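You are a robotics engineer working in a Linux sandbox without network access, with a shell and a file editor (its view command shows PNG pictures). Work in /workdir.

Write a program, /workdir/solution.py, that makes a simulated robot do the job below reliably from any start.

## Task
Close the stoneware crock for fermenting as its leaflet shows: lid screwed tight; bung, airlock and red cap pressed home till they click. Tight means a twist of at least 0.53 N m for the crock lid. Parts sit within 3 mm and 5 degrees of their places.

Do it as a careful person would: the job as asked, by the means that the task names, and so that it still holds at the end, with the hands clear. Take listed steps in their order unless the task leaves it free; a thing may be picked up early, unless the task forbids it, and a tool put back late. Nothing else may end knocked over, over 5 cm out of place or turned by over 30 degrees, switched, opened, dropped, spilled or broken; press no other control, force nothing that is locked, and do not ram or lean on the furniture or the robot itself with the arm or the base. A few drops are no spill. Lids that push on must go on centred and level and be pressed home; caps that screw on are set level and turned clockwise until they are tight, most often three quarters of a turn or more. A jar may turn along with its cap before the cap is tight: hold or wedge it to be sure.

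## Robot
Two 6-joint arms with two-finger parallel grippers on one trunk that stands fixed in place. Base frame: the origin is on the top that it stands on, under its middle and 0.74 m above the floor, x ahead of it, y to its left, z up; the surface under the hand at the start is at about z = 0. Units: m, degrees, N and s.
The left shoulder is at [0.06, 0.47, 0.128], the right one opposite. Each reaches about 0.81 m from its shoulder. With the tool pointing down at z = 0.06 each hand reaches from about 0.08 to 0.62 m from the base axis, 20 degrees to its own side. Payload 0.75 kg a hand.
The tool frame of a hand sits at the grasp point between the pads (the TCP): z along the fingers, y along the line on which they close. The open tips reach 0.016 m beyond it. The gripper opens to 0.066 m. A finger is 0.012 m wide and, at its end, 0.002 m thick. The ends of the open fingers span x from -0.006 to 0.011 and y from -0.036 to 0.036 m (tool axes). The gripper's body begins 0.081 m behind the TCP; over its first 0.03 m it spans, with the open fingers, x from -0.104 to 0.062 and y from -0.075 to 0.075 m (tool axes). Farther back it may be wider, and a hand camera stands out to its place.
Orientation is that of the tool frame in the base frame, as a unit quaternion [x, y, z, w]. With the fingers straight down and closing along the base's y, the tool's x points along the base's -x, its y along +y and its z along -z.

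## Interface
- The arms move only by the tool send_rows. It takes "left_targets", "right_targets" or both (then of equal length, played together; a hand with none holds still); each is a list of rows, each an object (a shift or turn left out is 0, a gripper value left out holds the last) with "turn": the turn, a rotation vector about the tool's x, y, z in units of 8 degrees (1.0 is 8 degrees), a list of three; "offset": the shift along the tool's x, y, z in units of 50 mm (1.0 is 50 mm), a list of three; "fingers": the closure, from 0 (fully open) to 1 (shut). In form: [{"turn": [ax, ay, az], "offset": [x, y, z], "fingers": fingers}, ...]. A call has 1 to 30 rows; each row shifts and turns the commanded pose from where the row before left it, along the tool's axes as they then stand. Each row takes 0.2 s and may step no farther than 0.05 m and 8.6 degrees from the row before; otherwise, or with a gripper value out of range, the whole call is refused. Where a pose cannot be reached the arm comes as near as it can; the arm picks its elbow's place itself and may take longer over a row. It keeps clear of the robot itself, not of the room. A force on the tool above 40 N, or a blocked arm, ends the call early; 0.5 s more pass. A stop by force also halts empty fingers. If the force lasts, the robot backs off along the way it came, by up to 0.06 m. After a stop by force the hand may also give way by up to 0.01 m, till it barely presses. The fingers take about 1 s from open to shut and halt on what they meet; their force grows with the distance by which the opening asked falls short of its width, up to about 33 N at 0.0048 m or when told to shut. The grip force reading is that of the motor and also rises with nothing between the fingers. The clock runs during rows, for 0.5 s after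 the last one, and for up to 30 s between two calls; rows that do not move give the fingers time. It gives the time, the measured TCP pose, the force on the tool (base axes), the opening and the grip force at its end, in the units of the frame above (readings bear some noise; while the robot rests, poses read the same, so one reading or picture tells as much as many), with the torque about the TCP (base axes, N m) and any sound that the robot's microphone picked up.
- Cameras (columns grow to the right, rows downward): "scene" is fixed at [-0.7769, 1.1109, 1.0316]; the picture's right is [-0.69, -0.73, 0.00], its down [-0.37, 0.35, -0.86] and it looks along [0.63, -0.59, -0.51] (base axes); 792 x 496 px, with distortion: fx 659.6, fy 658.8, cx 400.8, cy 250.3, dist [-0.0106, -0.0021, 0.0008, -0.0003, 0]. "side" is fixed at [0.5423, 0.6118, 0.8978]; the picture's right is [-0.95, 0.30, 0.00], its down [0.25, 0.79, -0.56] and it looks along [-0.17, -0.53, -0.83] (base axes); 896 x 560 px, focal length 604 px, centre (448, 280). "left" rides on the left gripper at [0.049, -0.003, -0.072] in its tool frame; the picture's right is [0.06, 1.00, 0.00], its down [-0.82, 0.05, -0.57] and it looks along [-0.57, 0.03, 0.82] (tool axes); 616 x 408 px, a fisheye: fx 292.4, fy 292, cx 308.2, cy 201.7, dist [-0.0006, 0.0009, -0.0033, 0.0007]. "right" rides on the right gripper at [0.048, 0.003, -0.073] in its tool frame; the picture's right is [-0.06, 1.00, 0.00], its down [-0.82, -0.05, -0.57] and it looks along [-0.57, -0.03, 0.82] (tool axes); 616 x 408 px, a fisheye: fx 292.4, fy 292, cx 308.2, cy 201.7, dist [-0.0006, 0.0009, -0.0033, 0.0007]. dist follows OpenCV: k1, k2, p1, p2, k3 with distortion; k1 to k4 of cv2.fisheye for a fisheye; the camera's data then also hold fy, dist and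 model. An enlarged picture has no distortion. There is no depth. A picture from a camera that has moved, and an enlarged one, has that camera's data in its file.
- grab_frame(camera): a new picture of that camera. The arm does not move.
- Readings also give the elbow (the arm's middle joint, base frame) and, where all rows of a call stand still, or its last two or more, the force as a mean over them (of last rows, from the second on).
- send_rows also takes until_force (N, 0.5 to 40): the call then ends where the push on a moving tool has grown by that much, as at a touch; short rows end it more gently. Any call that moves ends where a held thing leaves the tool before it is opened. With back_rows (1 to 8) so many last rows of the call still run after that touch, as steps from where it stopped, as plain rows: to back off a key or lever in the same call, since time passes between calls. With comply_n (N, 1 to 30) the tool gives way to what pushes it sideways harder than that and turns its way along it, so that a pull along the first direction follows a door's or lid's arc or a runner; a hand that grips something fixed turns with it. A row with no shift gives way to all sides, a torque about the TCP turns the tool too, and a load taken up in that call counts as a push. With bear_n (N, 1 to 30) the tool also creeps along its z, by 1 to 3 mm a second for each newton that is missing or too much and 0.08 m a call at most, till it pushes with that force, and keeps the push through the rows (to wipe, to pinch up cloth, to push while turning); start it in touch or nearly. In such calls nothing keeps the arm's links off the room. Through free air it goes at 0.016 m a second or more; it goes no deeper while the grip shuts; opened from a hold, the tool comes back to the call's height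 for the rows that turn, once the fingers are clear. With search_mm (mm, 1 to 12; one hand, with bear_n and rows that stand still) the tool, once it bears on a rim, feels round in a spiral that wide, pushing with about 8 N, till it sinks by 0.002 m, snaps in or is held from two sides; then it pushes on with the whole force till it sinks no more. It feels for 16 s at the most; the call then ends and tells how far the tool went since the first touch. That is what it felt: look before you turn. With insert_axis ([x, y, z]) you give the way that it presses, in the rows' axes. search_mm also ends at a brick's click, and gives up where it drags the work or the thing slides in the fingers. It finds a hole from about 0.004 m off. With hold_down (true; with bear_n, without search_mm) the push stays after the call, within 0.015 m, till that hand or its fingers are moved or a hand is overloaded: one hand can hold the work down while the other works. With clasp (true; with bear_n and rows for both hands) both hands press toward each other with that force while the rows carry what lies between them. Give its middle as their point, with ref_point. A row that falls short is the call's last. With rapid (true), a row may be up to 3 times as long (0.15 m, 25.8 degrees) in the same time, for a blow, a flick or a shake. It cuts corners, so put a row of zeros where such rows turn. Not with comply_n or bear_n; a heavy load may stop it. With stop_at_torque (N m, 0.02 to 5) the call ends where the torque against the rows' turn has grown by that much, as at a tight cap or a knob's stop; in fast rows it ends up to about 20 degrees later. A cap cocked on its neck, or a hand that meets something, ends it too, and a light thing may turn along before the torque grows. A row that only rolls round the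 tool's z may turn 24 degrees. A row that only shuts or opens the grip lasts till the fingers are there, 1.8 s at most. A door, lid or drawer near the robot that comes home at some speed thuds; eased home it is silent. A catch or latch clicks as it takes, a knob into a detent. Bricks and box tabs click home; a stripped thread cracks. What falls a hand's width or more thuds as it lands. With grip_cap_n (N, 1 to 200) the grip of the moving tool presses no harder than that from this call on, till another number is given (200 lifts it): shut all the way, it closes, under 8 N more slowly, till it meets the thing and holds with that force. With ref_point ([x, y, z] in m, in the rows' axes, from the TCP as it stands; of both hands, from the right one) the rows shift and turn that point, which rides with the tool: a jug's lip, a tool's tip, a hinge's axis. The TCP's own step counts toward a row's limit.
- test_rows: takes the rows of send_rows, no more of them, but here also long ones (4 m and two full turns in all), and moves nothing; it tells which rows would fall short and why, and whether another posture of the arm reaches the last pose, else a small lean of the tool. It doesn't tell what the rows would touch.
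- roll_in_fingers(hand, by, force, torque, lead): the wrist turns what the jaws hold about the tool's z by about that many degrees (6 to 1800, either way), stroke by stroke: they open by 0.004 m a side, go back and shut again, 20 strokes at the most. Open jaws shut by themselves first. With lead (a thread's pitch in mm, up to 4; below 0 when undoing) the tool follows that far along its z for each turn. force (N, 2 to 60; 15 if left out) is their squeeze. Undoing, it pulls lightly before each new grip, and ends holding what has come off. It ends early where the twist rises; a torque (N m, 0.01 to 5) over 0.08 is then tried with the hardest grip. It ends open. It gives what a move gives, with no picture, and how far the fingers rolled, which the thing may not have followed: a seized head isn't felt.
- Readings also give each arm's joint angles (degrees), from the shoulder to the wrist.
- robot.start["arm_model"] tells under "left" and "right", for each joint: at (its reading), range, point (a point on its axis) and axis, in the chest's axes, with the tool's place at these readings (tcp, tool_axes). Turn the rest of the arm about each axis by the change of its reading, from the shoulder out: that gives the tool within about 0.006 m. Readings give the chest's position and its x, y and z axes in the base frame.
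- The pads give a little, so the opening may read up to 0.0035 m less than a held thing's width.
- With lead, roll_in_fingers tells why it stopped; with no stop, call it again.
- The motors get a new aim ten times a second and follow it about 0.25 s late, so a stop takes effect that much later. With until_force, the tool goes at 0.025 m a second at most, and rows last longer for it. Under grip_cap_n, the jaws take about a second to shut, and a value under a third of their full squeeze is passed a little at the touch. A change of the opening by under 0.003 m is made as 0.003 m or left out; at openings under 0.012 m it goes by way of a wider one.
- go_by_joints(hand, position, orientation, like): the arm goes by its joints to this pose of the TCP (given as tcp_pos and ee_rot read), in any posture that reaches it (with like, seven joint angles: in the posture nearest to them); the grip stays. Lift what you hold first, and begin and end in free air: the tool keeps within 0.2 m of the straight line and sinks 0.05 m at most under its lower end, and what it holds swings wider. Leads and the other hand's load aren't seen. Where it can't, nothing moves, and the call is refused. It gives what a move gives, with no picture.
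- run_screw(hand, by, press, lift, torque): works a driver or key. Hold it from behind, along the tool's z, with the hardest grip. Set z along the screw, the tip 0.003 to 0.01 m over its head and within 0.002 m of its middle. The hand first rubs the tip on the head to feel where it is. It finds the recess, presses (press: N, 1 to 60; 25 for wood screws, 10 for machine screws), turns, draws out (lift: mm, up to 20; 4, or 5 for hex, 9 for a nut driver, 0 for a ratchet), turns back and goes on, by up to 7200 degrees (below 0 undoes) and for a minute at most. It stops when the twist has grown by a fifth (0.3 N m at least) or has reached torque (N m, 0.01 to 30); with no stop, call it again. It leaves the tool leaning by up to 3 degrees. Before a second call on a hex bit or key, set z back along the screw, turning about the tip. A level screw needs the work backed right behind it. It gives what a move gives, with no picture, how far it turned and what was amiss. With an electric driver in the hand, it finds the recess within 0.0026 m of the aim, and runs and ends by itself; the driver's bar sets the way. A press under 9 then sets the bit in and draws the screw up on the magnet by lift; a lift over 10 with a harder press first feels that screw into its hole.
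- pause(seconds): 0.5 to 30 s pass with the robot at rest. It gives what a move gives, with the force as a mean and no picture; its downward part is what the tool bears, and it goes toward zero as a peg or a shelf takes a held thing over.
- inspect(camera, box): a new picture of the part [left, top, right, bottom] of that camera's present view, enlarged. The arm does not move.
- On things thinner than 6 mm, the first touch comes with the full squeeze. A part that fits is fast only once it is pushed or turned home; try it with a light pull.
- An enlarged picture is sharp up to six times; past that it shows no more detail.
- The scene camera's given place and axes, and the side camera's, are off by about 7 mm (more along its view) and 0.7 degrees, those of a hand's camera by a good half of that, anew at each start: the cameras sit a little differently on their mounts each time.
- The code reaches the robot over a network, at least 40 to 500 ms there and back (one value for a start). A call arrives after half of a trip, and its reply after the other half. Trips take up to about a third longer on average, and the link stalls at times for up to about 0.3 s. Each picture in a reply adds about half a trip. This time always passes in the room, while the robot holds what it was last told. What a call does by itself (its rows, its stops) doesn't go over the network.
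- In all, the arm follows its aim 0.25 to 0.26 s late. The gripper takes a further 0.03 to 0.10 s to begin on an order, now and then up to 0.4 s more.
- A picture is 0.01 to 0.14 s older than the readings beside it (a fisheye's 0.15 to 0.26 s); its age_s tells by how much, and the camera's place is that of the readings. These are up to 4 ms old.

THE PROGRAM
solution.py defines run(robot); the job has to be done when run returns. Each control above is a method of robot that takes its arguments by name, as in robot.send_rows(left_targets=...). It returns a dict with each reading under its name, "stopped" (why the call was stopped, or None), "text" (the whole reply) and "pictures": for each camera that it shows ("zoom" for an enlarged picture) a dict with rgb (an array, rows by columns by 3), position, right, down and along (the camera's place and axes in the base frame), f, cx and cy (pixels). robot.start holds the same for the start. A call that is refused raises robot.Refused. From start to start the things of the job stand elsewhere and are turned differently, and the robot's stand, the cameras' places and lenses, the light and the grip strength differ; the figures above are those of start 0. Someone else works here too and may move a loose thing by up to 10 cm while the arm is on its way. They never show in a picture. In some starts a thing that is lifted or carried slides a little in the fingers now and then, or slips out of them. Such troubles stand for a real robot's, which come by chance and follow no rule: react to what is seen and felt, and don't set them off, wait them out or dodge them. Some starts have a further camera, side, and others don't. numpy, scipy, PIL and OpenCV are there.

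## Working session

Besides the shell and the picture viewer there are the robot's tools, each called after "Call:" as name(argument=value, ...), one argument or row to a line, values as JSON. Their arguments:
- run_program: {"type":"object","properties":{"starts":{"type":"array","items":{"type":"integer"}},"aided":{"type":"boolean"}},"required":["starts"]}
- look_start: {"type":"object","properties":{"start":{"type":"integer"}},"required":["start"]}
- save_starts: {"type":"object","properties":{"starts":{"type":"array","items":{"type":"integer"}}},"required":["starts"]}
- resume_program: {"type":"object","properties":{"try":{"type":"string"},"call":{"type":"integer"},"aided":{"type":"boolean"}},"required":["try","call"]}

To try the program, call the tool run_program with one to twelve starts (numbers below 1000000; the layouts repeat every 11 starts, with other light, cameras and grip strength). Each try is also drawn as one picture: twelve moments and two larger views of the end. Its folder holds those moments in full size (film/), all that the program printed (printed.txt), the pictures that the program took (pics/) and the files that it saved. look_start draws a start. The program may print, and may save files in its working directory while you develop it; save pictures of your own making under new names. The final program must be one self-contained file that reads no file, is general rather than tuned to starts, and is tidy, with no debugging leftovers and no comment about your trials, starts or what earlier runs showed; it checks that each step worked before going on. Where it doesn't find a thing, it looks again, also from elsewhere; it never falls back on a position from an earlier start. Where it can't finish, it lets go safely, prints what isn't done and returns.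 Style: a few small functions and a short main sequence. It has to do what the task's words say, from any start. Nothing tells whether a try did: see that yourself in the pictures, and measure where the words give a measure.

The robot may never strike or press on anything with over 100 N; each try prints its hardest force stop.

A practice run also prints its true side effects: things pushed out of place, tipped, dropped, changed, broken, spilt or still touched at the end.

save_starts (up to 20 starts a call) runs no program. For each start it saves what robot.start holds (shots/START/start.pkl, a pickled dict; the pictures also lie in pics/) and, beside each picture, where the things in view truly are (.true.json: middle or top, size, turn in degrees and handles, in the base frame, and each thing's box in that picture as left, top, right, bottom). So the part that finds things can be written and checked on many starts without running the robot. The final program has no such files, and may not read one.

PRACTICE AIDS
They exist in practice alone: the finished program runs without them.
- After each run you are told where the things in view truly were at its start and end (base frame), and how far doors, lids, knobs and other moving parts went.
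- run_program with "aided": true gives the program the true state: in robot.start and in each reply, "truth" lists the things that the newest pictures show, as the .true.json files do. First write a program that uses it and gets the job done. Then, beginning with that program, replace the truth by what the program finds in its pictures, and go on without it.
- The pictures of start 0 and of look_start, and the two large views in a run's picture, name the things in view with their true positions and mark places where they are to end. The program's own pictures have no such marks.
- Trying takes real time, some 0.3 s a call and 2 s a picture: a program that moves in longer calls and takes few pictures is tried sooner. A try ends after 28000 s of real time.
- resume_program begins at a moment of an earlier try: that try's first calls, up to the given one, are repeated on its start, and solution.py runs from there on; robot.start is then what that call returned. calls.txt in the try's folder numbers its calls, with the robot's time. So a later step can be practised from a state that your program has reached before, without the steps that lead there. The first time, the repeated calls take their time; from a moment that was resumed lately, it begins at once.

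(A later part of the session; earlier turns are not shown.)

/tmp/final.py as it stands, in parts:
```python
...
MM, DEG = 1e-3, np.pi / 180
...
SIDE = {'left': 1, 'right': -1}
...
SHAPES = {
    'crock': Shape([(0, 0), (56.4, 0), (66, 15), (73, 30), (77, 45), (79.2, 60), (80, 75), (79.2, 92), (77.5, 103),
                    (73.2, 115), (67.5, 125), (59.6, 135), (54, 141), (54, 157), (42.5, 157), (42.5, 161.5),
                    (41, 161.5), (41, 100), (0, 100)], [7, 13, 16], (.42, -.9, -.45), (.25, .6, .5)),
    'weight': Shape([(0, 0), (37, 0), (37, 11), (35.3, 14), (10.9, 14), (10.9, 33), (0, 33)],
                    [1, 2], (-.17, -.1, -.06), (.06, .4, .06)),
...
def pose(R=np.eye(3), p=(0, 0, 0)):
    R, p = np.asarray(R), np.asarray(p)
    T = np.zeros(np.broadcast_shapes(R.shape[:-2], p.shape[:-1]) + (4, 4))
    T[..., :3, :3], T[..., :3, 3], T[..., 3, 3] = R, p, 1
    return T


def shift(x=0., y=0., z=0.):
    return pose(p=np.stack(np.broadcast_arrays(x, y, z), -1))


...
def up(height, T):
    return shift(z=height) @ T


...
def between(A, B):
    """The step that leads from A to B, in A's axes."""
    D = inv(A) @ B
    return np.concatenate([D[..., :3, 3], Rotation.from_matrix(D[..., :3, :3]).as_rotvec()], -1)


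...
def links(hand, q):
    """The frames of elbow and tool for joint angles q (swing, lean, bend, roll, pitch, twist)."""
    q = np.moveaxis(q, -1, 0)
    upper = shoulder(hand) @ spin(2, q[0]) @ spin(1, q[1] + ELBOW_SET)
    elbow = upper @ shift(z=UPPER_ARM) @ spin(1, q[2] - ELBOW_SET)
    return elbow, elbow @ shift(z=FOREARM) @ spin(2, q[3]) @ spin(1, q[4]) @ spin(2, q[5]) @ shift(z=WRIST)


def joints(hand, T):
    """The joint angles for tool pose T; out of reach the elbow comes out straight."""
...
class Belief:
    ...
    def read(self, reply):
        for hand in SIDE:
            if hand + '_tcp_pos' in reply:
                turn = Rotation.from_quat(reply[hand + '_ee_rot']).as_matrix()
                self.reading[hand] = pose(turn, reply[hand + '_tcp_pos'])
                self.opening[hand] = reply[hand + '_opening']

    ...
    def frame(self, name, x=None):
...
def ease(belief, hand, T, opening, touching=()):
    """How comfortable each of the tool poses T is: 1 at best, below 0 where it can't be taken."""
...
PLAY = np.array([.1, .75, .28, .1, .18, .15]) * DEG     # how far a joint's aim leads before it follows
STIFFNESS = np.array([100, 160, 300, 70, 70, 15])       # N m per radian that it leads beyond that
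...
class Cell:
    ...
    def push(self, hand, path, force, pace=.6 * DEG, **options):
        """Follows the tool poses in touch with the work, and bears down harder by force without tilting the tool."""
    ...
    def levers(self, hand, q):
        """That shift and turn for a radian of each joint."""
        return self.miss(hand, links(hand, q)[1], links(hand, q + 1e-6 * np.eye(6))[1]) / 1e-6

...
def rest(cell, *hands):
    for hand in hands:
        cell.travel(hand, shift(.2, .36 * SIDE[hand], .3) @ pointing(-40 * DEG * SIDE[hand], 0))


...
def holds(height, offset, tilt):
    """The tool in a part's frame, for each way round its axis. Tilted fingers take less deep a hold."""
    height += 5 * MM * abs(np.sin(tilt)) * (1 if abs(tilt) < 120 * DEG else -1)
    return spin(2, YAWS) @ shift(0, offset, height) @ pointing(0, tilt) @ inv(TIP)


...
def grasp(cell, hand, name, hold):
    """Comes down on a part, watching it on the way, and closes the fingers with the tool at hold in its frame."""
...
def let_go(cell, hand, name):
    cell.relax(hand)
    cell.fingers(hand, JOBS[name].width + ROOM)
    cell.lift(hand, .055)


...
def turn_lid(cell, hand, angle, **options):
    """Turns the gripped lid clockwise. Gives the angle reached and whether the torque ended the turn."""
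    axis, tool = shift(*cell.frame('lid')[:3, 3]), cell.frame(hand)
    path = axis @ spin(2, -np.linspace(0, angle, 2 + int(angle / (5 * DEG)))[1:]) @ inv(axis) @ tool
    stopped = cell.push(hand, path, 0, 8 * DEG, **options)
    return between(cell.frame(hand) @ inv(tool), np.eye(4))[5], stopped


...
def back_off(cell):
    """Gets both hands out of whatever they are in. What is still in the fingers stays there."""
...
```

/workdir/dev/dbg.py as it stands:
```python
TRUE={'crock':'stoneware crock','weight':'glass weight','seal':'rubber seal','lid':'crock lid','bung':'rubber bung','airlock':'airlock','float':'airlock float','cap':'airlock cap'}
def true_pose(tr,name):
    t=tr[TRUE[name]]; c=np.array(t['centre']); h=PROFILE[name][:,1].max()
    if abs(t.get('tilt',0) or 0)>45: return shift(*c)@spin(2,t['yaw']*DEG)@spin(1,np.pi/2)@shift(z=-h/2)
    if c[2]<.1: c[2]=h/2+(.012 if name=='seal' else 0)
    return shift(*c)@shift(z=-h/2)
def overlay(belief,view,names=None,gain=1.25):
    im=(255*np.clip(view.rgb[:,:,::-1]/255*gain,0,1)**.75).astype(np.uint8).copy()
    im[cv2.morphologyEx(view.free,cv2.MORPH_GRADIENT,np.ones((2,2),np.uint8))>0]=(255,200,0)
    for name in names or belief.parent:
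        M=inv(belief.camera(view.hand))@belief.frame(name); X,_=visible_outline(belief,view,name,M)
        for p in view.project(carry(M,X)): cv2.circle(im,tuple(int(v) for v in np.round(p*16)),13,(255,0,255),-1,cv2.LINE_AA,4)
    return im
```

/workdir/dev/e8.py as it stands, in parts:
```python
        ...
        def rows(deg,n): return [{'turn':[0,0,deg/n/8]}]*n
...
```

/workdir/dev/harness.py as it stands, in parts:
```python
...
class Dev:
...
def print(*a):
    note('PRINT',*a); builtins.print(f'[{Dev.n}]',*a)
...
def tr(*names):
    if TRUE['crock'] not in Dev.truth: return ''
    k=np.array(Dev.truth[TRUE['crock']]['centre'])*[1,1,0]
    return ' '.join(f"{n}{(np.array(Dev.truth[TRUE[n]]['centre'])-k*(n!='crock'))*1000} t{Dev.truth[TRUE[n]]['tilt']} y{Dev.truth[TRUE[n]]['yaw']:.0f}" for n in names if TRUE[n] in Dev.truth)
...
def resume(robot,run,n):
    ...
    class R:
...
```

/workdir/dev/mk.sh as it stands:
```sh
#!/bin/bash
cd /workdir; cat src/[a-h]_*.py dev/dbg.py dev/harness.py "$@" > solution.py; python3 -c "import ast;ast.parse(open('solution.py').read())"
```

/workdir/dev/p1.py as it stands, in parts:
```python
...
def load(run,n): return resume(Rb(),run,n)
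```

```bash
cd /workdir; cat > /tmp/tw.py <<'E'
import pickle,glob,numpy as np,re,sys
exec(open('/tmp/final.py').read())
np.set_printoptions(precision=2,suppress=True,floatmode='fixed',sign=' ',linewidth=200)
for d in sorted(g for p in sys.argv[1:] for g in glob.glob(f'runs/{p}_*')):
    log=pickle.load(open(d+'/log.pkl','rb')); N=open(d+'/notes.txt').read()
    ns=[int(n) for n in re.findall(r'\[(\d+)\] turn_lid',N)]; rows=[]
    for n in ns:
        c,kw,r=log[n]; h='left' if 'left_targets' in kw else 'right'
        if 'stop_at_torque' in kw: rows.append(None); continue
        T=pose(Rotation.from_quat(r[h+'_ee_rot']).as_matrix(),r[h+'_tcp_pos']); q=joints(h,T)
        A,B=links(h,q)[1],links(h,q+1e-6*np.eye(6))[1]; v=between(A,B)/1e-6; R=A[:3,:3]; L=np.c_[v[:,:3]@R.T,v[:,3:]@R.T]
        w=inv(L)[5]*PLAY*STIFFNESS
        t={x['name']:x for x in r['truth']}
        rows.append((r[h+'_torque'][2],abs(w).sum(),h[0],np.degrees(np.arccos(-T[2,2])),r[h+'_wrist_force'][2],r[h+'_grasp_force'],r[h+'_opening']*1e3,w,len(rows)))
    groups=[];g=[]
    for x in rows+[None]:
        if x is None:
            if g: groups.append(g)
            g=[]
        else: g.append(x)
    for g in groups:
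        b=max(g,key=lambda x:x[0]); print(d[5:],f'n{len(g):2d} twist {b[0]:.2f} feigned {b[1]:.2f} net {b[0]-b[1]:.2f} {b[2]} tilt {b[3]:2.0f} F {b[4]:4.1f} grip {b[5]} op {b[6]:.1f}',b[7])
E
python3 /tmp/tw.py 028 029 034 037
```

```text
028_start18 n 3 twist 0.98 feigned 1.05 net -0.07 l tilt 25 F 34.8 grip 31.8 op 40.0 [-0.02  0.40 -0.44  0.05  0.09 -0.05]
028_start19 n 5 twist 0.77 feigned 0.70 net 0.07 l tilt 14 F 37.0 grip 29.4 op 39.9 [-0.01  0.28 -0.29  0.02  0.06 -0.04]
028_start20 n 9 twist 0.79 feigned 0.62 net 0.17 l tilt  9 F 19.0 grip 29.0 op 39.8 [-0.00 -0.25  0.27  0.01 -0.05 -0.04]
028_start21 n 7 twist 0.79 feigned 0.55 net 0.24 r tilt  8 F 21.1 grip 26.1 op 39.5 [-0.00 -0.22  0.25  0.00 -0.04 -0.04]
028_start26 n 4 twist 0.88 feigned 0.26 net 0.62 r tilt  4 F 26.7 grip 27.6 op 40.0 [-0.00 -0.10  0.11  0.00 -0.02 -0.04]
028_start27 n 3 twist 0.98 feigned 0.42 net 0.56 l tilt 27 F 35.7 grip 33.3 op 39.9 [-0.03  0.11 -0.13  0.07  0.03 -0.05]
029_start28 n 3 twist 0.78 feigned 0.34 net 0.44 r tilt 25 F 37.1 grip 31.0 op 40.0 [-0.03  0.08 -0.09  0.07  0.02 -0.05]
029_start29 n 3 twist 1.07 feigned 0.84 net 0.23 l tilt 25 F 37.2 grip 33.4 op 39.7 [-0.03  0.30 -0.33  0.06  0.07 -0.05]
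029_start30 n 3 twist 0.95 feigned 0.89 net 0.06 l tilt 14 F 37.7 grip 25.4 op 40.0 [-0.01  0.36 -0.40  0.01  0.07 -0.04]
029_start31 n 4 twist 0.76 feigned 0.50 net 0.26 l tilt  9 F 20.7 grip 33.1 op 39.9 [-0.01 -0.19  0.21  0.01 -0.04 -0.04]
029_start32 n12 twist 0.89 feigned 0.57 net 0.32 r tilt  8 F 20.2 grip 27.1 op 39.4 [-0.00 -0.23  0.25  0.00 -0.04 -0.04]
029_start33 n 3 twist 0.85 feigned 0.80 net 0.05 r tilt 24 F 36.7 grip 31.8 op 40.7 [-0.03  0.28 -0.32  0.06  0.06 -0.05]
029_start34 n 4 twist 0.75 feigned 0.51 net 0.24 l tilt 11 F 38.0 grip 31.5 op 40.4 [-0.01  0.19 -0.20  0.02  0.04 -0.04]
029_start35 n 4 twist 0.77 feigned 0.64 net 0.13 l tilt 11 F 25.8 grip 30.8 op 39.9 [-0.01 -0.25  0.28  0.01 -0.05 -0.04]
029_start36 n16 twist 0.71 feigned 0.57 net 0.14 l tilt  9 F 19.6 grip 33.0 op 40.9 [-0.01 -0.22  0.25  0.01 -0.04 -0.04]
029_start37 n 5 twist 0.79 feigned 0.25 net 0.54 r tilt  3 F 22.8 grip 31.5 op 40.2 [-0.00 -0.09  0.10  0.00 -0.02 -0.04]
029_start38 n 4 twist 0.85 feigned 0.39 net 0.46 l tilt 27 F 31.6 grip 32.9 op 40.0 [-0.03  0.10 -0.11  0.07  0.02 -0.05]
029_start39 n 3 twist 1.01 feigned 0.39 net 0.62 r tilt 23 F 35.7 grip 32.9 op 39.9 [-0.03  0.11 -0.12  0.06  0.03 -0.05]
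034_start40 n 3 twist 0.81 feigned 0.91 net -0.10 l tilt 25 F 36.8 grip 32.8 op 39.9 [-0.03  0.34 -0.37  0.05  0.08 -0.05]
034_start41 n 5 twist 0.76 feigned 1.09 net -0.33 l tilt 16 F 19.7 grip 30.1 op 40.0 [-0.00 -0.45  0.50  0.01 -0.09 -0.04]
034_start42 n 4 twist 0.84 feigned 0.59 net 0.25 l tilt  9 F 18.3 grip 30.4 op 39.9 [-0.00 -0.23  0.26  0.01 -0.05 -0.04]
034_start43 n11 twist 0.94 feigned 0.08 net 0.86 r tilt  4 F 36.3 grip 29.8 op 39.8 [-0.01  0.01 -0.01  0.01  0.00 -0.04]
034_start44 n 3 twist 0.96 feigned 0.34 net 0.62 r tilt 25 F 32.8 grip 31.4 op 39.7 [-0.03 -0.08  0.09  0.07 -0.02 -0.05]
034_start45 n 6 twist 0.76 feigned 0.98 net -0.22 l tilt 15 F 19.3 grip 30.2 op 40.2 [-0.00 -0.41  0.44  0.01 -0.08 -0.04]
034_start46 n 4 twist 0.79 feigned 0.72 net 0.07 l tilt 10 F 18.5 grip 30.7 op 40.0 [-0.00 -0.29  0.32  0.01 -0.06 -0.04]
034_start47 n 5 twist 0.77 feigned 0.57 net 0.20 l tilt  9 F 26.7 grip 30.3 op 40.0 [-0.01 -0.22  0.25  0.01 -0.04 -0.04]
034_start48 n 6 twist 0.79 feigned 0.24 net 0.55 r tilt  3 F 22.6 grip 33.8 op 40.6 [-0.00 -0.09  0.09  0.00 -0.02 -0.04]
034_start49 n 3 twist 1.03 feigned 0.68 net 0.35 l tilt 27 F 36.3 grip 32.9 op 39.8 [-0.03  0.22 -0.26  0.07  0.05 -0.05]
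034_start50 n 3 twist 0.93 feigned 0.50 net 0.43 r tilt 23 F 36.6 grip 30.8 op 39.8 [-0.03  0.16 -0.17  0.06  0.04 -0.05]
034_start51 n 3 twist 0.80 feigned 0.69 net 0.11 l tilt 24 F 38.8 grip 30.9 op 40.3 [-0.03  0.24 -0.26  0.06  0.06 -0.05]
037_start52 n16 twist 0.69 feigned 1.16 net -0.47 l tilt 16 F 18.8 grip 30.0 op 39.9 [-0.00 -0.48  0.54  0.00 -0.09 -0.04]
037_start53 n 4 twist 0.82 feigned 0.60 net 0.22 l tilt  8 F 23.9 grip 30.8 op 40.0 [-0.00 -0.24  0.27  0.00 -0.05 -0.04]
037_start54 n 5 twist 0.81 feigned 0.10 net 0.71 r tilt  5 F 38.5 grip 29.0 op 39.9 [-0.01  0.02 -0.02  0.01  0.00 -0.04]
037_start55 n 3 twist 1.01 feigned 0.23 net 0.78 r tilt 24 F 36.4 grip 31.8 op 39.9 [-0.03  0.03 -0.04  0.07  0.01 -0.05]
037_start56 n 5 twist 0.91 feigned 1.28 net -0.37 l tilt 20 F 21.8 grip 32.9 op 39.9 [-0.01 -0.54  0.58  0.01 -0.11 -0.04]
037_start57 n16 twist 0.73 feigned 0.65 net 0.08 l tilt 11 F 19.5 grip 32.7 op 40.0 [-0.01 -0.26  0.28  0.01 -0.05 -0.04]
037_start58 n16 twist 0.64 feigned 1.04 net -0.40 l tilt 14 F 20.0 grip 29.7 op 39.6 [ 0.00 -0.43  0.49 -0.00 -0.08 -0.04]
037_start58 n 3 twist 1.14 feigned 0.85 net 0.29 l tilt 13 F 35.2 grip 32.6 op 40.3 [-0.01  0.35 -0.39  0.01  0.07 -0.04]
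037_start59 n 7 twist 0.89 feigned 0.25 net 0.64 r tilt  4 F 27.4 grip 30.9 op 40.6 [-0.00 -0.09  0.10  0.00 -0.02 -0.04]
037_start60 n 3 twist 0.87 feigned 1.14 net -0.27 l tilt 27 F 19.3 grip 33.1 op 40.0 [-0.03 -0.43  0.50  0.06 -0.09 -0.05]
037_start61 n 4 twist 0.85 feigned 0.53 net 0.32 r tilt 23 F 36.6 grip 27.3 op 39.8 [-0.03  0.17 -0.19  0.06  0.04 -0.05]
037_start62 n 3 twist 1.06 feigned 0.47 net 0.59 l tilt 23 F 39.1 grip 26.8 op 39.7 [-0.03  0.14 -0.15  0.06  0.03 -0.05]
037_start63 n16 twist 0.69 feigned 1.04 net -0.35 l tilt 15 F 19.4 grip 27.8 op 39.9 [-0.00 -0.43  0.48  0.01 -0.08 -0.04]
```

```bash
cd /workdir; cat > /tmp/tw2.py <<'E'
import pickle,glob,numpy as np,re,sys
from scipy.spatial.transform import Rotation
for d in sorted(g for p in sys.argv[1:] for g in glob.glob(f'runs/{p}_*')):
    log=pickle.load(open(d+'/log.pkl','rb')); N=open(d+'/notes.txt').read()
    ns=[int(n) for n in re.findall(r'\[(\d+)\] turn_lid',N)]; s=''
    for n in ns:
        c,kw,r=log[n]; h='left' if 'left_targets' in kw else 'right'
        R=Rotation.from_quat(r[h+'_ee_rot']).as_matrix(); t6=-np.array(r[h+'_torque'])@R[:,2]
        if 'stop_at_torque' in kw: s+=f' ({t6*100:.0f})'; continue
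        s+=f' {t6*100:.0f}'; tilt=np.degrees(np.arccos(-R[2,2])); 
    t={}
    for _,_,r in log: t.update({x['name']:x for x in r.get('truth',[])})
    print(d[5:],f"tilt {tilt:2.0f} rel {(t['crock lid']['yaw']-t['stoneware crock']['yaw'])%360:.0f}",s)
E
python3 /tmp/tw2.py 028 029 034 037; python3 - <<'E'
import pickle
log=pickle.load(open('/workdir/runs/037_start58/log.pkl','rb'))
for t in log[245][2]['truth']:
    if t['name'] in('crock lid','stoneware crock'): print(t)
print(log[245][2]['text'][:900])
E
```

```text
028_start18 tilt 25 rel 307  (-12) (-7) (-13) (-4) (1) 46 57 82
028_start19 tilt 14 rel 253  (8) (-4) (2) (-40) 13 44 56 60 65
028_start20 tilt  9 rel 333  (3) (4) (-15) 10 7 17 34 47 48 53 60 62
028_start21 tilt  8 rel 133  (1) (8) (-37) 14 53 55 61 53 17 68
028_start26 tilt  4 rel 117  (11) (9) (-56) 11 51 60 88
028_start27 tilt 27 rel 215  (-3) (-4) (-8) (-11) (-9) (-16) (-38) 23 39 54
029_start28 tilt 25 rel 123  (-21) (-14) (-27) (-13) (-37) (-28) (-22) 21 28 48
029_start29 tilt 25 rel 357  (-14) (-1) (-10) (-17) (-35) 32 59 73
029_start30 tilt 14 rel 271  (0) (12) (42) (-31) 16 58 74
029_start31 tilt  9 rel 318  (9) (5) (-51) 20 55 57 63
029_start32 tilt  8 rel 118  (14) (4) (-18) 1 12 20 31 52 53 53 55 57 63 48 81
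029_start33 tilt 24 rel 194  (-13) (-12) (-13) (-19) (-12) (-13) (-42) 20 47 57
029_start34 tilt 11 rel 322  (-8) (-5) (3) (-44) 9 48 55 67
029_start35 tilt 11 rel 268  (8) (9) (-37) 23 54 54 61
029_start36 tilt  7 rel 147  (6) (6) (-16) 32 58 63 48 55 28 32 34 42 52 54 56 33 21 8 10
029_start37 tilt  3 rel 101  (12) (11) (-24) 28 57 60 75 80
029_start38 tilt 27 rel 215  (-18) (-11) (-9) (-15) (-13) (-11) (-37) 22 33 46 55
029_start39 tilt 23 rel 122  (-5) (-6) (-6) (-10) (0) (-28) (-28) 18 59 64
034_start40 tilt 25 rel 3  (-13) (2) (-2) (-8) (-43) 7 38 47
034_start41 tilt 16 rel 332  (-1) (-7) (-18) 29 40 35 45 55
034_start42 tilt  9 rel 303  (13) (14) (-51) 9 46 58 68
034_start43 tilt  4 rel 113  (6) (26) (35) (-15) 6 23 49 55 56 54 36 40 57 60 91
034_start44 tilt 25 rel 179  (-14) (-26) (-6) (-11) (-17) (-9) (-35) 14 38 45
034_start45 tilt 15 rel 319  (9) (-2) (-34) 12 35 44 53 60 54
034_start46 tilt 10 rel 253  (10) (6) (-18) 30 43 53 63
034_start47 tilt  9 rel 166  (13) (12) (-24) 20 44 52 58 68
034_start48 tilt  3 rel 108  (11) (13) (-55) 16 62 69 65 69 80
034_start49 tilt 27 rel 132  (-9) (-6) (-10) (-12) (-14) (-6) (-36) 28 46 63
034_start50 tilt 23 rel 122  (-6) (-10) (-12) (-11) (-17) (-9) (-33) 12 46 57
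034_start51 tilt 24 rel 286  (-9) (-23) (-1) (-11) (-17) 31 51 50
037_start52 tilt 16 rel 259  (-3) (-2) (-34) 36 37 21 -1 7 11 23 33 48 43 42 47 -9 -3 0 7
037_start53 tilt  8 rel 298  (3) (4) (-15) 37 55 64 71
037_start54 tilt  5 rel 118  (5) (5) (22) (-46) 13 50 53 70 77
037_start55 tilt 24 rel 188  (-25) (-31) (-17) (-14) (-11) (-19) (-31) 17 59 65
037_start56 tilt 20 rel 308  (3) (6) (-4) 25 51 62 61 65
037_start57 tilt 10 rel 266  (9) (-0) (-26) 28 48 57 53 52 38 13 13 10 25 30 40 45 26 27 10
037_start58 tilt 13 rel 146  (8) (11) (-25) 27 28 44 8 13 19 21 38 42 44 43 48 -12 0 1 7 (-14) 39 81 101
037_start59 tilt  4 rel 106  (11) (11) (-56) 10 51 62 78 71 71 90
037_start60 tilt 27 rel 240  (-6) (-12) (-14) (-13) (-17) (-9) 28 45 44
037_start61 tilt 23 rel 121  (-15) (-19) (-27) (-15) (-12) (-7) (-24) 21 33 43 57
037_start62 tilt 23 rel 347  (-3) (-5) (-24) (-9) (-30) 23 61 62
037_start63 tilt 16 rel 269  (2) (2) (-44) 16 41 21 11 15 18 23 44 41 42 36 44 -15 3 10 14
{'name': 'stoneware crock', 'centre': [0.254, 0.018, 0.081], 'size': [0.16, 0.16, 0.162], 'yaw': -85.0, 'tilt': 0, 'foot_top_z': [0.0, 0.162]}
{'name': 'crock lid', 'centre': [0.254, 0.018, 0.17], 'size': [0.119, 0.119, 0.044], 'yaw': 63.0, 'tilt': 0, 'foot_top_z': [0.148, 0.192]}
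t: 411.2
left_tcp_pos: [0.259, 0.018, 0.1826]
left_ee_rot: [0.937, 0.329, -0.115, 0.034]
left_wrist_force: [-4.7, 12.8, 19.8]
left_torque: [-0.59, -0.46, 0.62]
left_opening: 0.04
left_grasp_force: 30.2
left_joint angles: [60.7, 26.3, 0.0, 62.6, 13.7, 89.5, -80.6]
left_elbow: [0.1511, 0.3071, 0.3709]
right_tcp_pos: [0.195, -0.3646, 0.3007]
right_ee_rot: [-0.341, 0.94, 0.015, 0.006]
right_wrist_force: [0.0, 0.0, 0.3]
right_torque: [0.0, 0.02, -0.03]
right_opening: 0.0599
right_grasp_force: 0.1
right_joint angles: [36.3, -34.0, 0.0, 106.5, 1.5, 106.5, -3.2]
right_elbow: [-0.0361, -0.54, 0.41]
left joints allow a turn about the tool's z of: [90.0, -250.0]
chest position: [-0.0, -0.0001, 0.1281]
chest axes: [[1.0, 0.0, 0.0002], [0.0, 1.0, 0.0], [-0.0002, 0.0, 1.0]]
```

```bash
cd /workdir; cat > dev/e22.py <<'E'
RUN,CALL='037_start58',292
def feign(cell,hand,T):
    return abs(inv(cell.levers(hand,joints(hand,T))))[5]@(PLAY*STIFFNESS)
def trial(cell,hand,tilt,height,force):
    lid=cell.frame('lid'); H=holds(height*MM,0,tilt*DEG)@shift(1.5*MM)
    worth=np.min([ease(cell.belief,hand,up(z,lid@H),.06,tuple(SHAPES)) for z in (0,.05)],0)
    f=np.array([feign(cell,hand,lid@h) if w>0 else 9 for h,w in zip(H,worth)]); k=np.argmax(np.minimum(worth,.3)-f)
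    if worth[k]<=0: print('cannot',tilt); return
    grasp(cell,hand,'lid',H[k]); z0=cell.frame(hand)[2,3]
    cell.push(hand,[cell.frame(hand)],force); s=''
    for i in range(16):
        turn_lid(cell,hand,2*DEG); M=np.array(cell.felt[hand+'_torque']); R=cell.belief.reading[hand][:3,:3]
        s+=f" {M[2]*100:.0f}/{-M@R[:,2]*100:.0f}/{cell.felt[hand+'_wrist_force'][2]:.0f}"
    print(hand,tilt,height,force,f'feign {f[k]:.2f}->{feign(cell,hand,cell.frame(hand)):.2f} worth {worth[k]:.2f} sank {(z0-cell.frame(hand)[2,3])*1e3:.1f}',tr('lid','crock'),s)
    let_go(cell,hand,'lid')
def main(robot):
    cell=resume(robot,RUN,CALL); rest(cell,*SIDE)
    for tilt,height,force in ((0,24,5),(0,24,22),(0,21,22),(0,21,30),(15,24,22),(15,21,22),(-15,21,22),(25,21,22),(-25,21,22),(25,21,10)):
        try: trial(cell,'left',tilt,height,force)
        except Trouble as t: print('T',t); back_off(cell)
E
dev/mk.sh dev/e22.py; sed -n 1,3p runs/037_start58/calls.txt; grep -c . runs/037_start58/calls.txt
```

```text
1 5.0 s send_rows
2 10.2 s send_rows
3 13.4 s send_rows
667
```

Call:
resume_program(
  try="037_start58",
  call=292,
  aided=true,
)

```text
start 58: the program ran to its end; ended at 895 s after 297 calls; force stops 1, the hardest at 40 N; side effects: none; picture: runs/038_start58/film.png
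truly, at the start (base frame, m): stoneware crock middle [0.254, 0.018, 0.081], turned -85.0 degrees; glass weight middle [0.221, 0.182, 0.017], turned 149.0 degrees; rubber seal middle [0.441, 0.191, 0.015], turned -75.0 degrees; airlock float middle [0.49, 0.361, 0.015], turned 79.0 degrees; crock lid middle [0.567, -0.032, 0.022], turned 74.0 degrees; rubber bung middle [0.442, -0.283, 0.013], turned 144.0 degrees; airlock middle [0.446, -0.174, 0.017], turned -106.0 degrees; airlock cap middle [0.344, -0.358, 0.006], turned -125.0 degrees; airlock holder middle [0.3, -0.18, 0.013], turned -90.0 degrees; seal rest middle [0.441, 0.191, 0.006], turned -75.0 degrees; fermenting crock leaflet middle [0.634, 0.293, 0.133], turned -90.0 degrees; light switch rocker middle [0.733, 0.15, 0.453], turned to 7.0 degrees (shut -7.0, open 7.0)
truly, at the end (base frame, m): stoneware crock middle [0.25, 0.016, 0.081], turned -98.0 degrees; glass weight middle [0.25, 0.017, 0.139], turned 94.0 degrees; rubber seal middle [0.25, 0.016, 0.161], turned -132.0 degrees; airlock float middle [0.49, 0.361, 0.015], turned 79.0 degrees; crock lid middle [0.25, 0.016, 0.17], turned 46.0 degrees; rubber bung middle [0.442, -0.283, 0.013], turned 144.0 degrees; airlock middle [0.446, -0.174, 0.017], turned -106.0 degrees; airlock cap middle [0.344, -0.358, 0.006], turned -125.0 degrees; airlock holder middle [0.3, -0.18, 0.013], turned -90.0 degrees; seal rest middle [0.438, 0.193, 0.006], turned -73.0 degrees; lemon quarter middle [0.221, -0.625, 0.019], turned -38.0 degrees; lemon quarter middle [0.124, -0.62, 0.019], turned -55.0 degrees; lemon board middle [0.17, -0.655, 0.005], turned -90.0 degrees; lemon quarter middle [0.214, -0.7, 0.019], turned -63.0 degrees; lemon quarter middle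 [0.117, -0.7, 0.019], turned -30.0 degrees
truly, parts that move: light switch rocker turns from -7 (shut) to 7 (open) degrees: 7 at the start, 7 to 7 on the way, 7 at the end
[321] left 0 24 5 feign 0.04->0.05 worth 0.57 sank -0.1 lid[  0.   0. 170.] t0 y61 crock[254.  18.  81.] t0 y-86  51/51/0 53/54/1 46/46/0 43/42/9 9/9/0 27/27/0 24/24/3 34/33/0 41/41/0 47/47/-1 52/53/-1 60/60/-0 76/76/-0 64/64/0 61/61/-0 65/64/2
[350] left 0 24 22 feign 0.04->0.05 worth 0.57 sank 2.7 lid[  0.   0. 170.] t0 y55 crock[250.  19.  81.] t0 y-91  42/43/17 40/41/18 35/35/21 43/42/24 54/54/20 70/71/14 62/62/15 64/64/21 51/51/22 65/66/23 61/63/15 88/89/24 95/97/16 97/98/17 104/105/17 98/99/14
[381] left 0 21 22 feign 0.04->0.06 worth 0.62 sank 0.1 lid[  0.   0. 170.] t0 y53 crock[250.  19.  81.] t0 y-92  46/45/30 98/97/30 144/143/31 77/77/24 88/88/21 122/121/32 88/88/22 121/120/32 75/75/21 78/78/20 60/61/19 53/53/19 63/64/20 86/86/20 95/95/22 112/112/22
[395] T stopped in row 10 (left hand): the force on the tool passed its limit at 40 N (the readings are from after the stop); the commanded pose is now the measured one
[428] left 15 24 22 feign 0.15->0.61 worth 1.00 sank 1.6 lid[  0.   0. 170.] t0 y53 crock[250.  19.  81.] t0 y-92  56/49/22 49/43/18 56/39/18 55/40/21 43/29/15 40/27/20 22/10/17 28/14/17 29/13/15 43/29/21 50/34/17 56/40/16 67/49/16 1/-2/18 8/-4/17 10/2/18
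[461] left 15 21 22 feign 0.15->0.61 worth 1.00 sank 0.7 lid[  0.   0. 170.] t0 y52 crock[250.  19.  81.] t0 y-92  64/54/22 91/77/24 116/95/31 88/73/24 84/72/25 82/63/22 95/83/28 46/39/23 69/61/22 65/55/21 74/61/21 74/57/20 83/65/22 90/69/21 80/62/22 50/43/22
[492] left -15 21 22 feign 0.42->0.22 worth 0.40 sank 0.7 lid[  0.   0. 170.] t0 y52 crock[249.  19.  81.] t0 y-92  51/35/29 59/51/27 56/41/30 64/45/31 67/56/28 48/37/30 57/47/30 42/43/29 39/40/30 52/53/28 44/49/28 28/52/32 23/51/30 30/64/29 20/55/29 15/57/31
[523] left 25 21 22 feign 0.24->1.00 worth 1.00 sank 0.4 lid[  0.   0. 170.] t0 y48 crock[249.  16.  81.] t0 y-95  50/41/34 97/64/38 97/71/29 101/73/27 84/55/29 102/61/32 112/67/29 82/56/28 57/33/28 43/25/28 64/32/29 63/33/28 67/27/28 92/49/29 84/52/29 85/45/28
[554] left -25 21 22 feign 0.53->1.27 worth 0.23 sank 0.2 lid[  0.   0. 170.] t0 y48 crock[249.  16.  81.] t0 y-96  63/37/27 62/29/26 62/25/25 74/40/28 72/36/26 57/30/28 58/23/26 51/18/26 46/18/29 73/37/27 76/35/28 80/41/28 86/51/30 66/35/29 89/46/28 92/55/28
[586] left 25 21 10 feign 0.24->0.98 worth 1.00 sank -0.0 lid[  0.   0. 170.] t0 y46 crock[250.  16.  81.] t0 y-97  39/23/20 68/35/20 74/45/16 98/60/22 84/50/16 79/50/15 87/52/16 79/46/18 73/44/18 32/10/17 43/20/16 48/20/17 60/32/17 66/34/17 63/41/17 76/51/16
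```

```bash
cd /workdir; cat > /tmp/fr.py <<'E'
import pickle,glob,numpy as np,re,sys
exec(open('/tmp/final.py').read())
np.set_printoptions(precision=2,suppress=True,floatmode='fixed',sign=' ',linewidth=200)
for d in sorted(glob.glob('runs/037_*')):
    log=pickle.load(open(d+'/log.pkl','rb')); out=[]
    for h in SIDE:
        taus=[]
        for c,kw,r in log[1:]:
            if c=='send_rows' and h+'_targets' in kw and r[h+'_opening']>.058 and r[h+'_tcp_pos'][2]>.05:
                T=pose(Rotation.from_quat(r[h+'_ee_rot']).as_matrix(),r[h+'_tcp_pos']); q=joints(h,T)
                A,B=links(h,q)[1],links(h,q+1e-6*np.eye(6))[1]; v=between(A,B)/1e-6; R=A[:3,:3]; L=np.c_[v[:,:3]@R.T,v[:,3:]@R.T]
                taus.append(L@np.r_[r[h+'_wrist_force'],r[h+'_torque']])
        out.append(np.percentile(abs(np.array(taus)),92,axis=0))
    print(d[5:],*out)
print(PLAY*STIFFNESS)
E
python3 /tmp/fr.py; cat > /tmp/dr.py <<'E'
import pickle,glob,numpy as np,os
for d in sorted(glob.glob('runs/0*')):
    if not os.path.exists(d+'/log.pkl'): continue
    try: log=pickle.load(open(d+'/log.pkl','rb'))
    except Exception as e: continue
    T={}
    for i,e in enumerate(log):
        if len(e)!=3: break
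        c,kw,r=e
        if r.get('stopped') and 'held thing left' in r['stopped']:
            h='left' if 'left_targets' in kw else 'right'; p=np.array(prev)
            nm=min(T,key=lambda k:np.linalg.norm(np.array(T[k]['centre'])-last[h]))
            later=[t for _,_,rr in log[i:i+8] for t in rr.get('truth',[]) if t['name']==nm]
            print(d[5:],i,nm,r['stopped'][:20],'tcp',np.round(r[h+'_tcp_pos'],2),'->',later and (later[-1]['centre'],later[-1]['tilt']))
        T.update({x['name']:x for x in r.get('truth',[])})
        if i==0: last={}
        for hh in('left','right'):
            if hh+'_tcp_pos' in r: last[hh]=np.array(r[hh+'_tcp_pos']); prev=last[hh]
E
python3 /tmp/dr.py
```

```text
037_start52 [ 0.86  1.38  3.45  0.26  2.72  0.05] [ 0.91  1.33  3.24  0.33  2.49  0.06]
037_start53 [ 0.79  1.86  3.50  0.30  2.63  0.04] [ 0.45  1.24  2.99  0.36  2.08  0.05]
037_start54 [ 0.55  1.42  3.14  0.28  1.99  0.06] [ 0.48  1.69  3.56  0.24  2.58  0.05]
037_start55 [ 0.40  1.00  2.91  0.28  2.06  0.05] [ 0.84  1.90  3.32  0.29  2.59  0.05]
037_start56 [ 0.69  1.72  3.37  0.35  2.40  0.06] [ 0.41  1.49  3.32  0.24  2.29  0.05]
037_start57 [ 0.73  1.59  3.80  0.26  2.87  0.05] [ 0.66  1.17  2.83  0.26  2.19  0.05]
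037_start58 [ 0.72  1.57  3.31  0.34  2.56  0.05] [ 0.46  1.83  3.40  0.35  2.34  0.05]
037_start59 [ 0.42  1.41  3.23  0.32  2.33  0.05] [ 0.51  1.36  3.14  0.32  2.36  0.05]
037_start60 [ 1.11  1.68  3.56  0.30  3.05  0.05] [ 0.64  1.67  2.81  0.28  1.84  0.05]
037_start61 [ 1.05  0.88  2.88  0.24  2.14  0.06] [ 0.82  2.70  4.09  0.38  2.74  0.06]
037_start62 [ 1.00  2.01  3.71  0.32  2.79  0.05] [ 0.67  1.74  3.28  0.24  2.17  0.04]
037_start63 [ 0.90  1.63  3.46  0.29  2.63  0.05] [ 0.57  1.27  2.91  0.24  1.96  0.07]
[ 0.17  2.09  1.47  0.12  0.22  0.04]
020_start10 477 airlock stopped in row 6 (ri tcp [ 0.16 -0.02  0.2 ] -> ([0.191, -0.015, 0.223], 0)
020_start5 334 crock lid stopped in row 2 (le tcp [0.37 0.02 0.18] -> ([0.362, -0.005, 0.17], 0)
025_start16 165 crock lid stopped in row 4 (ri tcp [ 0.49 -0.19  0.16] -> ([0.465, -0.204, 0.022], 0)
025_start17 58 glass weight stopped in row 5 (ri tcp [0.28 0.1  0.08] -> ([0.275, 0.097, 0.017], 0)
029_start33 57 glass weight stopped in row 6 (le tcp [0.31 0.21 0.08] -> ([0.309, 0.205, 0.017], 0)
029_start34 58 glass weight stopped in row 5 (le tcp [0.26 0.2  0.15] -> ([0.248, 0.192, 0.017], 0)
029_start34 195 crock lid stopped in row 5 (ri tcp [ 0.49 -0.17  0.14] -> ([0.516, -0.214, 0.022], 0)
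029_start37 344 airlock stopped in row 7 (ri tcp [ 0.23 -0.18  0.08] -> ([0.201, -0.159, 0.018], 90)
033_start37 344 airlock stopped in row 7 (ri tcp [ 0.23 -0.18  0.08] -> ([0.201, -0.159, 0.018], 90)
034_start41 159 crock lid stopped in row 6 (ri tcp [ 0.38 -0.19  0.09] -> ([0.371, -0.187, 0.022], 0)
034_start46 56 glass weight stopped in row 6 (le tcp [ 0.13 -0.01  0.07] -> ([0.132, 0.001, 0.017], 0)
034_start49 134 rubber seal stopped in row 14 (l tcp [0.37 0.07 0.5 ] -> ([0.258, 0.075, 0.018], 17)
034_start49 200 crock lid stopped in row 5 (ri tcp [ 0.47 -0.21  0.17] -> ([0.463, -0.219, 0.022], 0)
035_start46 56 glass weight stopped in row 6 (le tcp [ 0.13 -0.01  0.07] -> ([0.132, 0.001, 0.017], 0)
037_start58 417 airlock float stopped in row 10 (l tcp [0.43 0.2  0.21] -> ([0.415, 0.28, 0.012], 90)
```

```bash
cd /workdir; ls runs/037_start58/pics | sed -n 1,400p | grep -v json | awk 'NR>60' | tr '\n' ' '; cat dev/mont.py; cat dev/p1.py
```

```text
264_left.png 268_zoom.png 299_left.png 300_right.png 314_left.png 318_zoom.png 334_left.png 335_right.png 340_right.png 341_zoom.png 347_right.png 350_zoom.png 357_right.png 362_left.png 363_right.png 368_zoom.png 369_zoom.png 374_zoom.png 375_zoom.png 390_zoom.png 391_zoom.png 398_right.png 399_zoom.png 405_right.png 409_zoom.png 415_right.png 420_left.png 421_right.png 428_zoom.png 429_zoom.png 441_zoom.png 442_zoom.png 448_left.png 449_zoom.png 454_left.png 458_zoom.png 465_left.png 475_left.png 476_zoom.png 481_left.png 484_zoom.png 490_left.png 496_left.png 497_right.png 501_zoom.png 502_zoom.png 510_zoom.png 511_zoom.png 515_zoom.png 516_zoom.png 522_zoom.png 523_zoom.png 526_zoom.png 527_zoom.png 530_zoom.png 531_zoom.png 535_zoom.png 536_zoom.png 540_left.png 543_zoom.png 550_left.png 554_left.png 555_right.png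 558_zoom.png 559_zoom.png 563_zoom.png 564_zoom.png 576_zoom.png 577_zoom.png 581_zoom.png 582_zoom.png 588_zoom.png 589_zoom.png 593_left.png 594_zoom.png 599_right.png 607_right.png 611_left.png 612_zoom.png 617_right.png 624_right.png 628_left.png 632_left.png 635_left.png 638_left.png 642_right.png 645_right.png 648_right.png 651_right.png 655_left.png 658_left.png 663_left.png 667_right.png 670_right.png 674_right.png 678_left.png 681_left.png 684_left.png 688_left.png 692_right.png 695_right.png 698_right.png 701_right.png 705_left.png 708_left.png 711_left.png 716_right.png 720_right.png 725_right.png import sys,cv2,numpy as np,os
def mont(files,out,cols=4,w=400,h=None,gain=1):
    ims=[]
    for f in files:
        im=cv2.imread(f) if isinstance(f,str) else f
        hh=h or w
        s=min(w/im.shape[1],hh/im.shape[0]); im=cv2.resize(im,None,fx=s,fy=s,interpolation=cv2.INTER_AREA if s<1 else cv2.INTER_CUBIC)
        c=np.zeros((hh,w,3),np.uint8); c[:im.shape[0],:im.shape[1]]=np.clip(im[:hh,:w]*float(gain),0,255)
        if isinstance(f,str): cv2.putText(c,os.path.basename(f)[:-4],(3,14),0,.5,(0,255,255),1)
        ims.append(c)
    while len(ims)%cols: ims.append(np.zeros_like(ims[0]))
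    cv2.imwrite(out,np.vstack([np.hstack(ims[i:i+cols]) for i in range(0,len(ims),cols)]))
if __name__=='__main__':
    mont(sys.argv[4:],'/workdir/pics/m.png',int(sys.argv[1]),int(sys.argv[2]),int(sys.argv[3]))
def scatter(series,title,ylim=None,w=300,h=220,line=False):
    im=np.full((h,w,3),255,np.uint8); xs=np.concatenate([s[0] for s in series]); ys=np.concatenate([s[1] for s in series])
    x0,x1=xs.min(),xs.max()+1e-9; y0,y1=ylim or (ys.min(),ys.max()+1e-9)
    f=lambda x,y:(int(8+(x-x0)/(x1-x0)*(w-16)),int(h-14-(y-y0)/(y1-y0)*(h-30)))
    cv2.line(im,f(x0,0),f(x1,0),(200,200,200)); cv2.line(im,f(0,y0),f(0,y1),(200,200,200)); cv2.rectangle(im,(0,0),(w-1,h-1),(0,0,0))
    for (X,Y),c in zip(series,[(255,0,0),(0,0,255),(0,160,0),(200,0,200),(0,160,220),(0,0,0),(160,160,0)]*3):
        for x,y in zip(X,Y): cv2.circle(im,f(x,y),2,c,-1)
        if line: cv2.polylines(im,[np.array([f(x,y) for x,y in zip(X,Y)])],False,c)
    cv2.putText(im,f'{title} x {x0:.3g}..{x1:.3g} y {y0:.3g}..{y1:.3g}',(3,12),0,.38,(0,0,0)); return im
import sys,glob,time,re
exec(''.join(open(f).read() for f in sorted(glob.glob('/workdir/src/[a-h]_*.py'))+['/workdir/dev/dbg.py','/workdir/dev/harness.py']))
class Rb: pass
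def load(run,n): return resume(Rb(),run,n)
```

```bash
cd /workdir; cat > /tmp/fr2.py <<'E'
import pickle,glob,numpy as np,re,sys
exec(open('/tmp/final.py').read())
sys.path.insert(0,'dev'); import mont
np.set_printoptions(precision=2,suppress=True,floatmode='fixed',sign=' ',linewidth=200)
A_=[]
for d in sorted(glob.glob('runs/037_*')):
    log=pickle.load(open(d+'/log.pkl','rb')); out=[]
    for h in SIDE:
        taus=[]
        for c,kw,r in log[1:]:
            if c=='send_rows' and h+'_targets' in kw and r[h+'_opening']>.058 and r[h+'_tcp_pos'][2]>.05:
                T=pose(Rotation.from_quat(r[h+'_ee_rot']).as_matrix(),r[h+'_tcp_pos']); q=joints(h,T)
                A,B=links(h,q)[1],links(h,q+1e-6*np.eye(6))[1]; v=between(A,B)/1e-6; R=A[:3,:3]; L=np.c_[v[:,:3]@R.T,v[:,3:]@R.T]
                F,M=np.array(r[h+'_wrist_force']),np.array(r[h+'_torque'])
                taus.append(np.r_[L[:3,:3]@F,L[3:,3:]@M]); A_.append(np.r_[taus[-1],np.degrees(np.arccos(-R[2,2])),M[2],np.degrees(q[4])])
        out.append(np.percentile(abs(np.array(taus)),92,axis=0))
    print(d[5:],*out)
A_=np.array(A_)
for lo,hi in((0,5),(5,12),(12,20),(20,30),(30,45)):
    s=(A_[:,6]>=lo)&(A_[:,6]<hi); print(lo,hi,s.sum(),np.percentile(abs(A_[s,7]),[50,90,99,100]))
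for k in range(6): print(k,np.histogram(A_[:,k],12)[0],np.percentile(A_[:,k],[0,1,99,100]))
E
python3 /tmp/fr2.py
```

```text
037_start52 [ 0.87  1.52  3.60  0.09  0.20  0.05] [ 0.87  1.55  3.07  0.09  0.24  0.06]
037_start53 [ 0.83  1.99  3.74  0.08  0.29  0.04] [ 0.41  1.44  2.75  0.09  0.27  0.05]
037_start54 [ 0.49  1.62  2.88  0.09  0.26  0.06] [ 0.51  1.92  3.79  0.08  0.26  0.05]
037_start55 [ 0.41  1.16  2.71  0.07  0.22  0.05] [ 0.86  2.09  3.53  0.08  0.25  0.05]
037_start56 [ 0.65  1.92  3.56  0.09  0.22  0.06] [ 0.49  1.70  3.49  0.09  0.27  0.05]
037_start57 [ 0.76  1.80  4.02  0.08  0.25  0.05] [ 0.61  1.36  2.59  0.08  0.25  0.05]
037_start58 [ 0.75  1.54  3.42  0.09  0.21  0.05] [ 0.46  1.95  3.38  0.07  0.25  0.05]
037_start59 [ 0.42  1.63  2.98  0.09  0.29  0.05] [ 0.52  1.57  3.39  0.09  0.25  0.05]
037_start60 [ 1.16  1.84  3.75  0.09  0.21  0.05] [ 0.56  1.84  2.59  0.07  0.23  0.05]
037_start61 [ 1.03  0.98  2.66  0.08  0.23  0.06] [ 0.86  2.89  4.26  0.08  0.23  0.06]
037_start62 [ 0.96  2.18  3.86  0.08  0.21  0.05] [ 0.58  1.99  3.13  0.07  0.28  0.04]
037_start63 [ 0.95  1.68  3.57  0.10  0.20  0.05] [ 0.60  1.45  2.73  0.08  0.24  0.07]
0 5 483 [ 0.02  0.06  0.08  0.09]
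5 12 186 [ 0.02  0.06  0.08  0.09]
12 20 186 [ 0.03  0.06  0.10  0.11]
20 30 252 [ 0.03  0.08  0.11  0.14]
30 45 129 [ 0.04  0.12  0.15  0.17]
0 [   1    0    5    9   33   65  116  366  426  163   56   19] [-2.38 -1.24  0.92  1.13]
1 [   4    2    1    2   17  114  168  329  392  157   65    8] [-6.20 -2.85  2.48  3.35]
2 [   3    8  104   74  363  151   69   77  103  161  104   42] [-5.76 -4.01  4.10  4.55]
3 [   1    1    2   27  192  289  168  143  212  180   41    3] [-0.21 -0.10  0.10  0.15]
4 [  95  267  128   40   44   51   40   54  187  288   63    2] [-0.29 -0.27  0.28  0.36]
5 [  16   58   92  178  244  231  224  146   48   16    5    1] [-0.08 -0.07  0.07  0.11]
```

```bash
cd /workdir/dev; R=../runs/037_start58; python3 mont.py 4 400 400 $R/pics/448_left.png $R/pics/449_zoom.png $R/pics/458_zoom.png $R/pics/465_left.png $R/pics/475_left.png $R/pics/476_zoom.png $R/pics/481_left.png $R/pics/484_zoom.png $R/pics/490_left.png $R/pics/501_zoom.png $R/pics/502_zoom.png $R/pics/523_zoom.png
```

```text
(no output)
```

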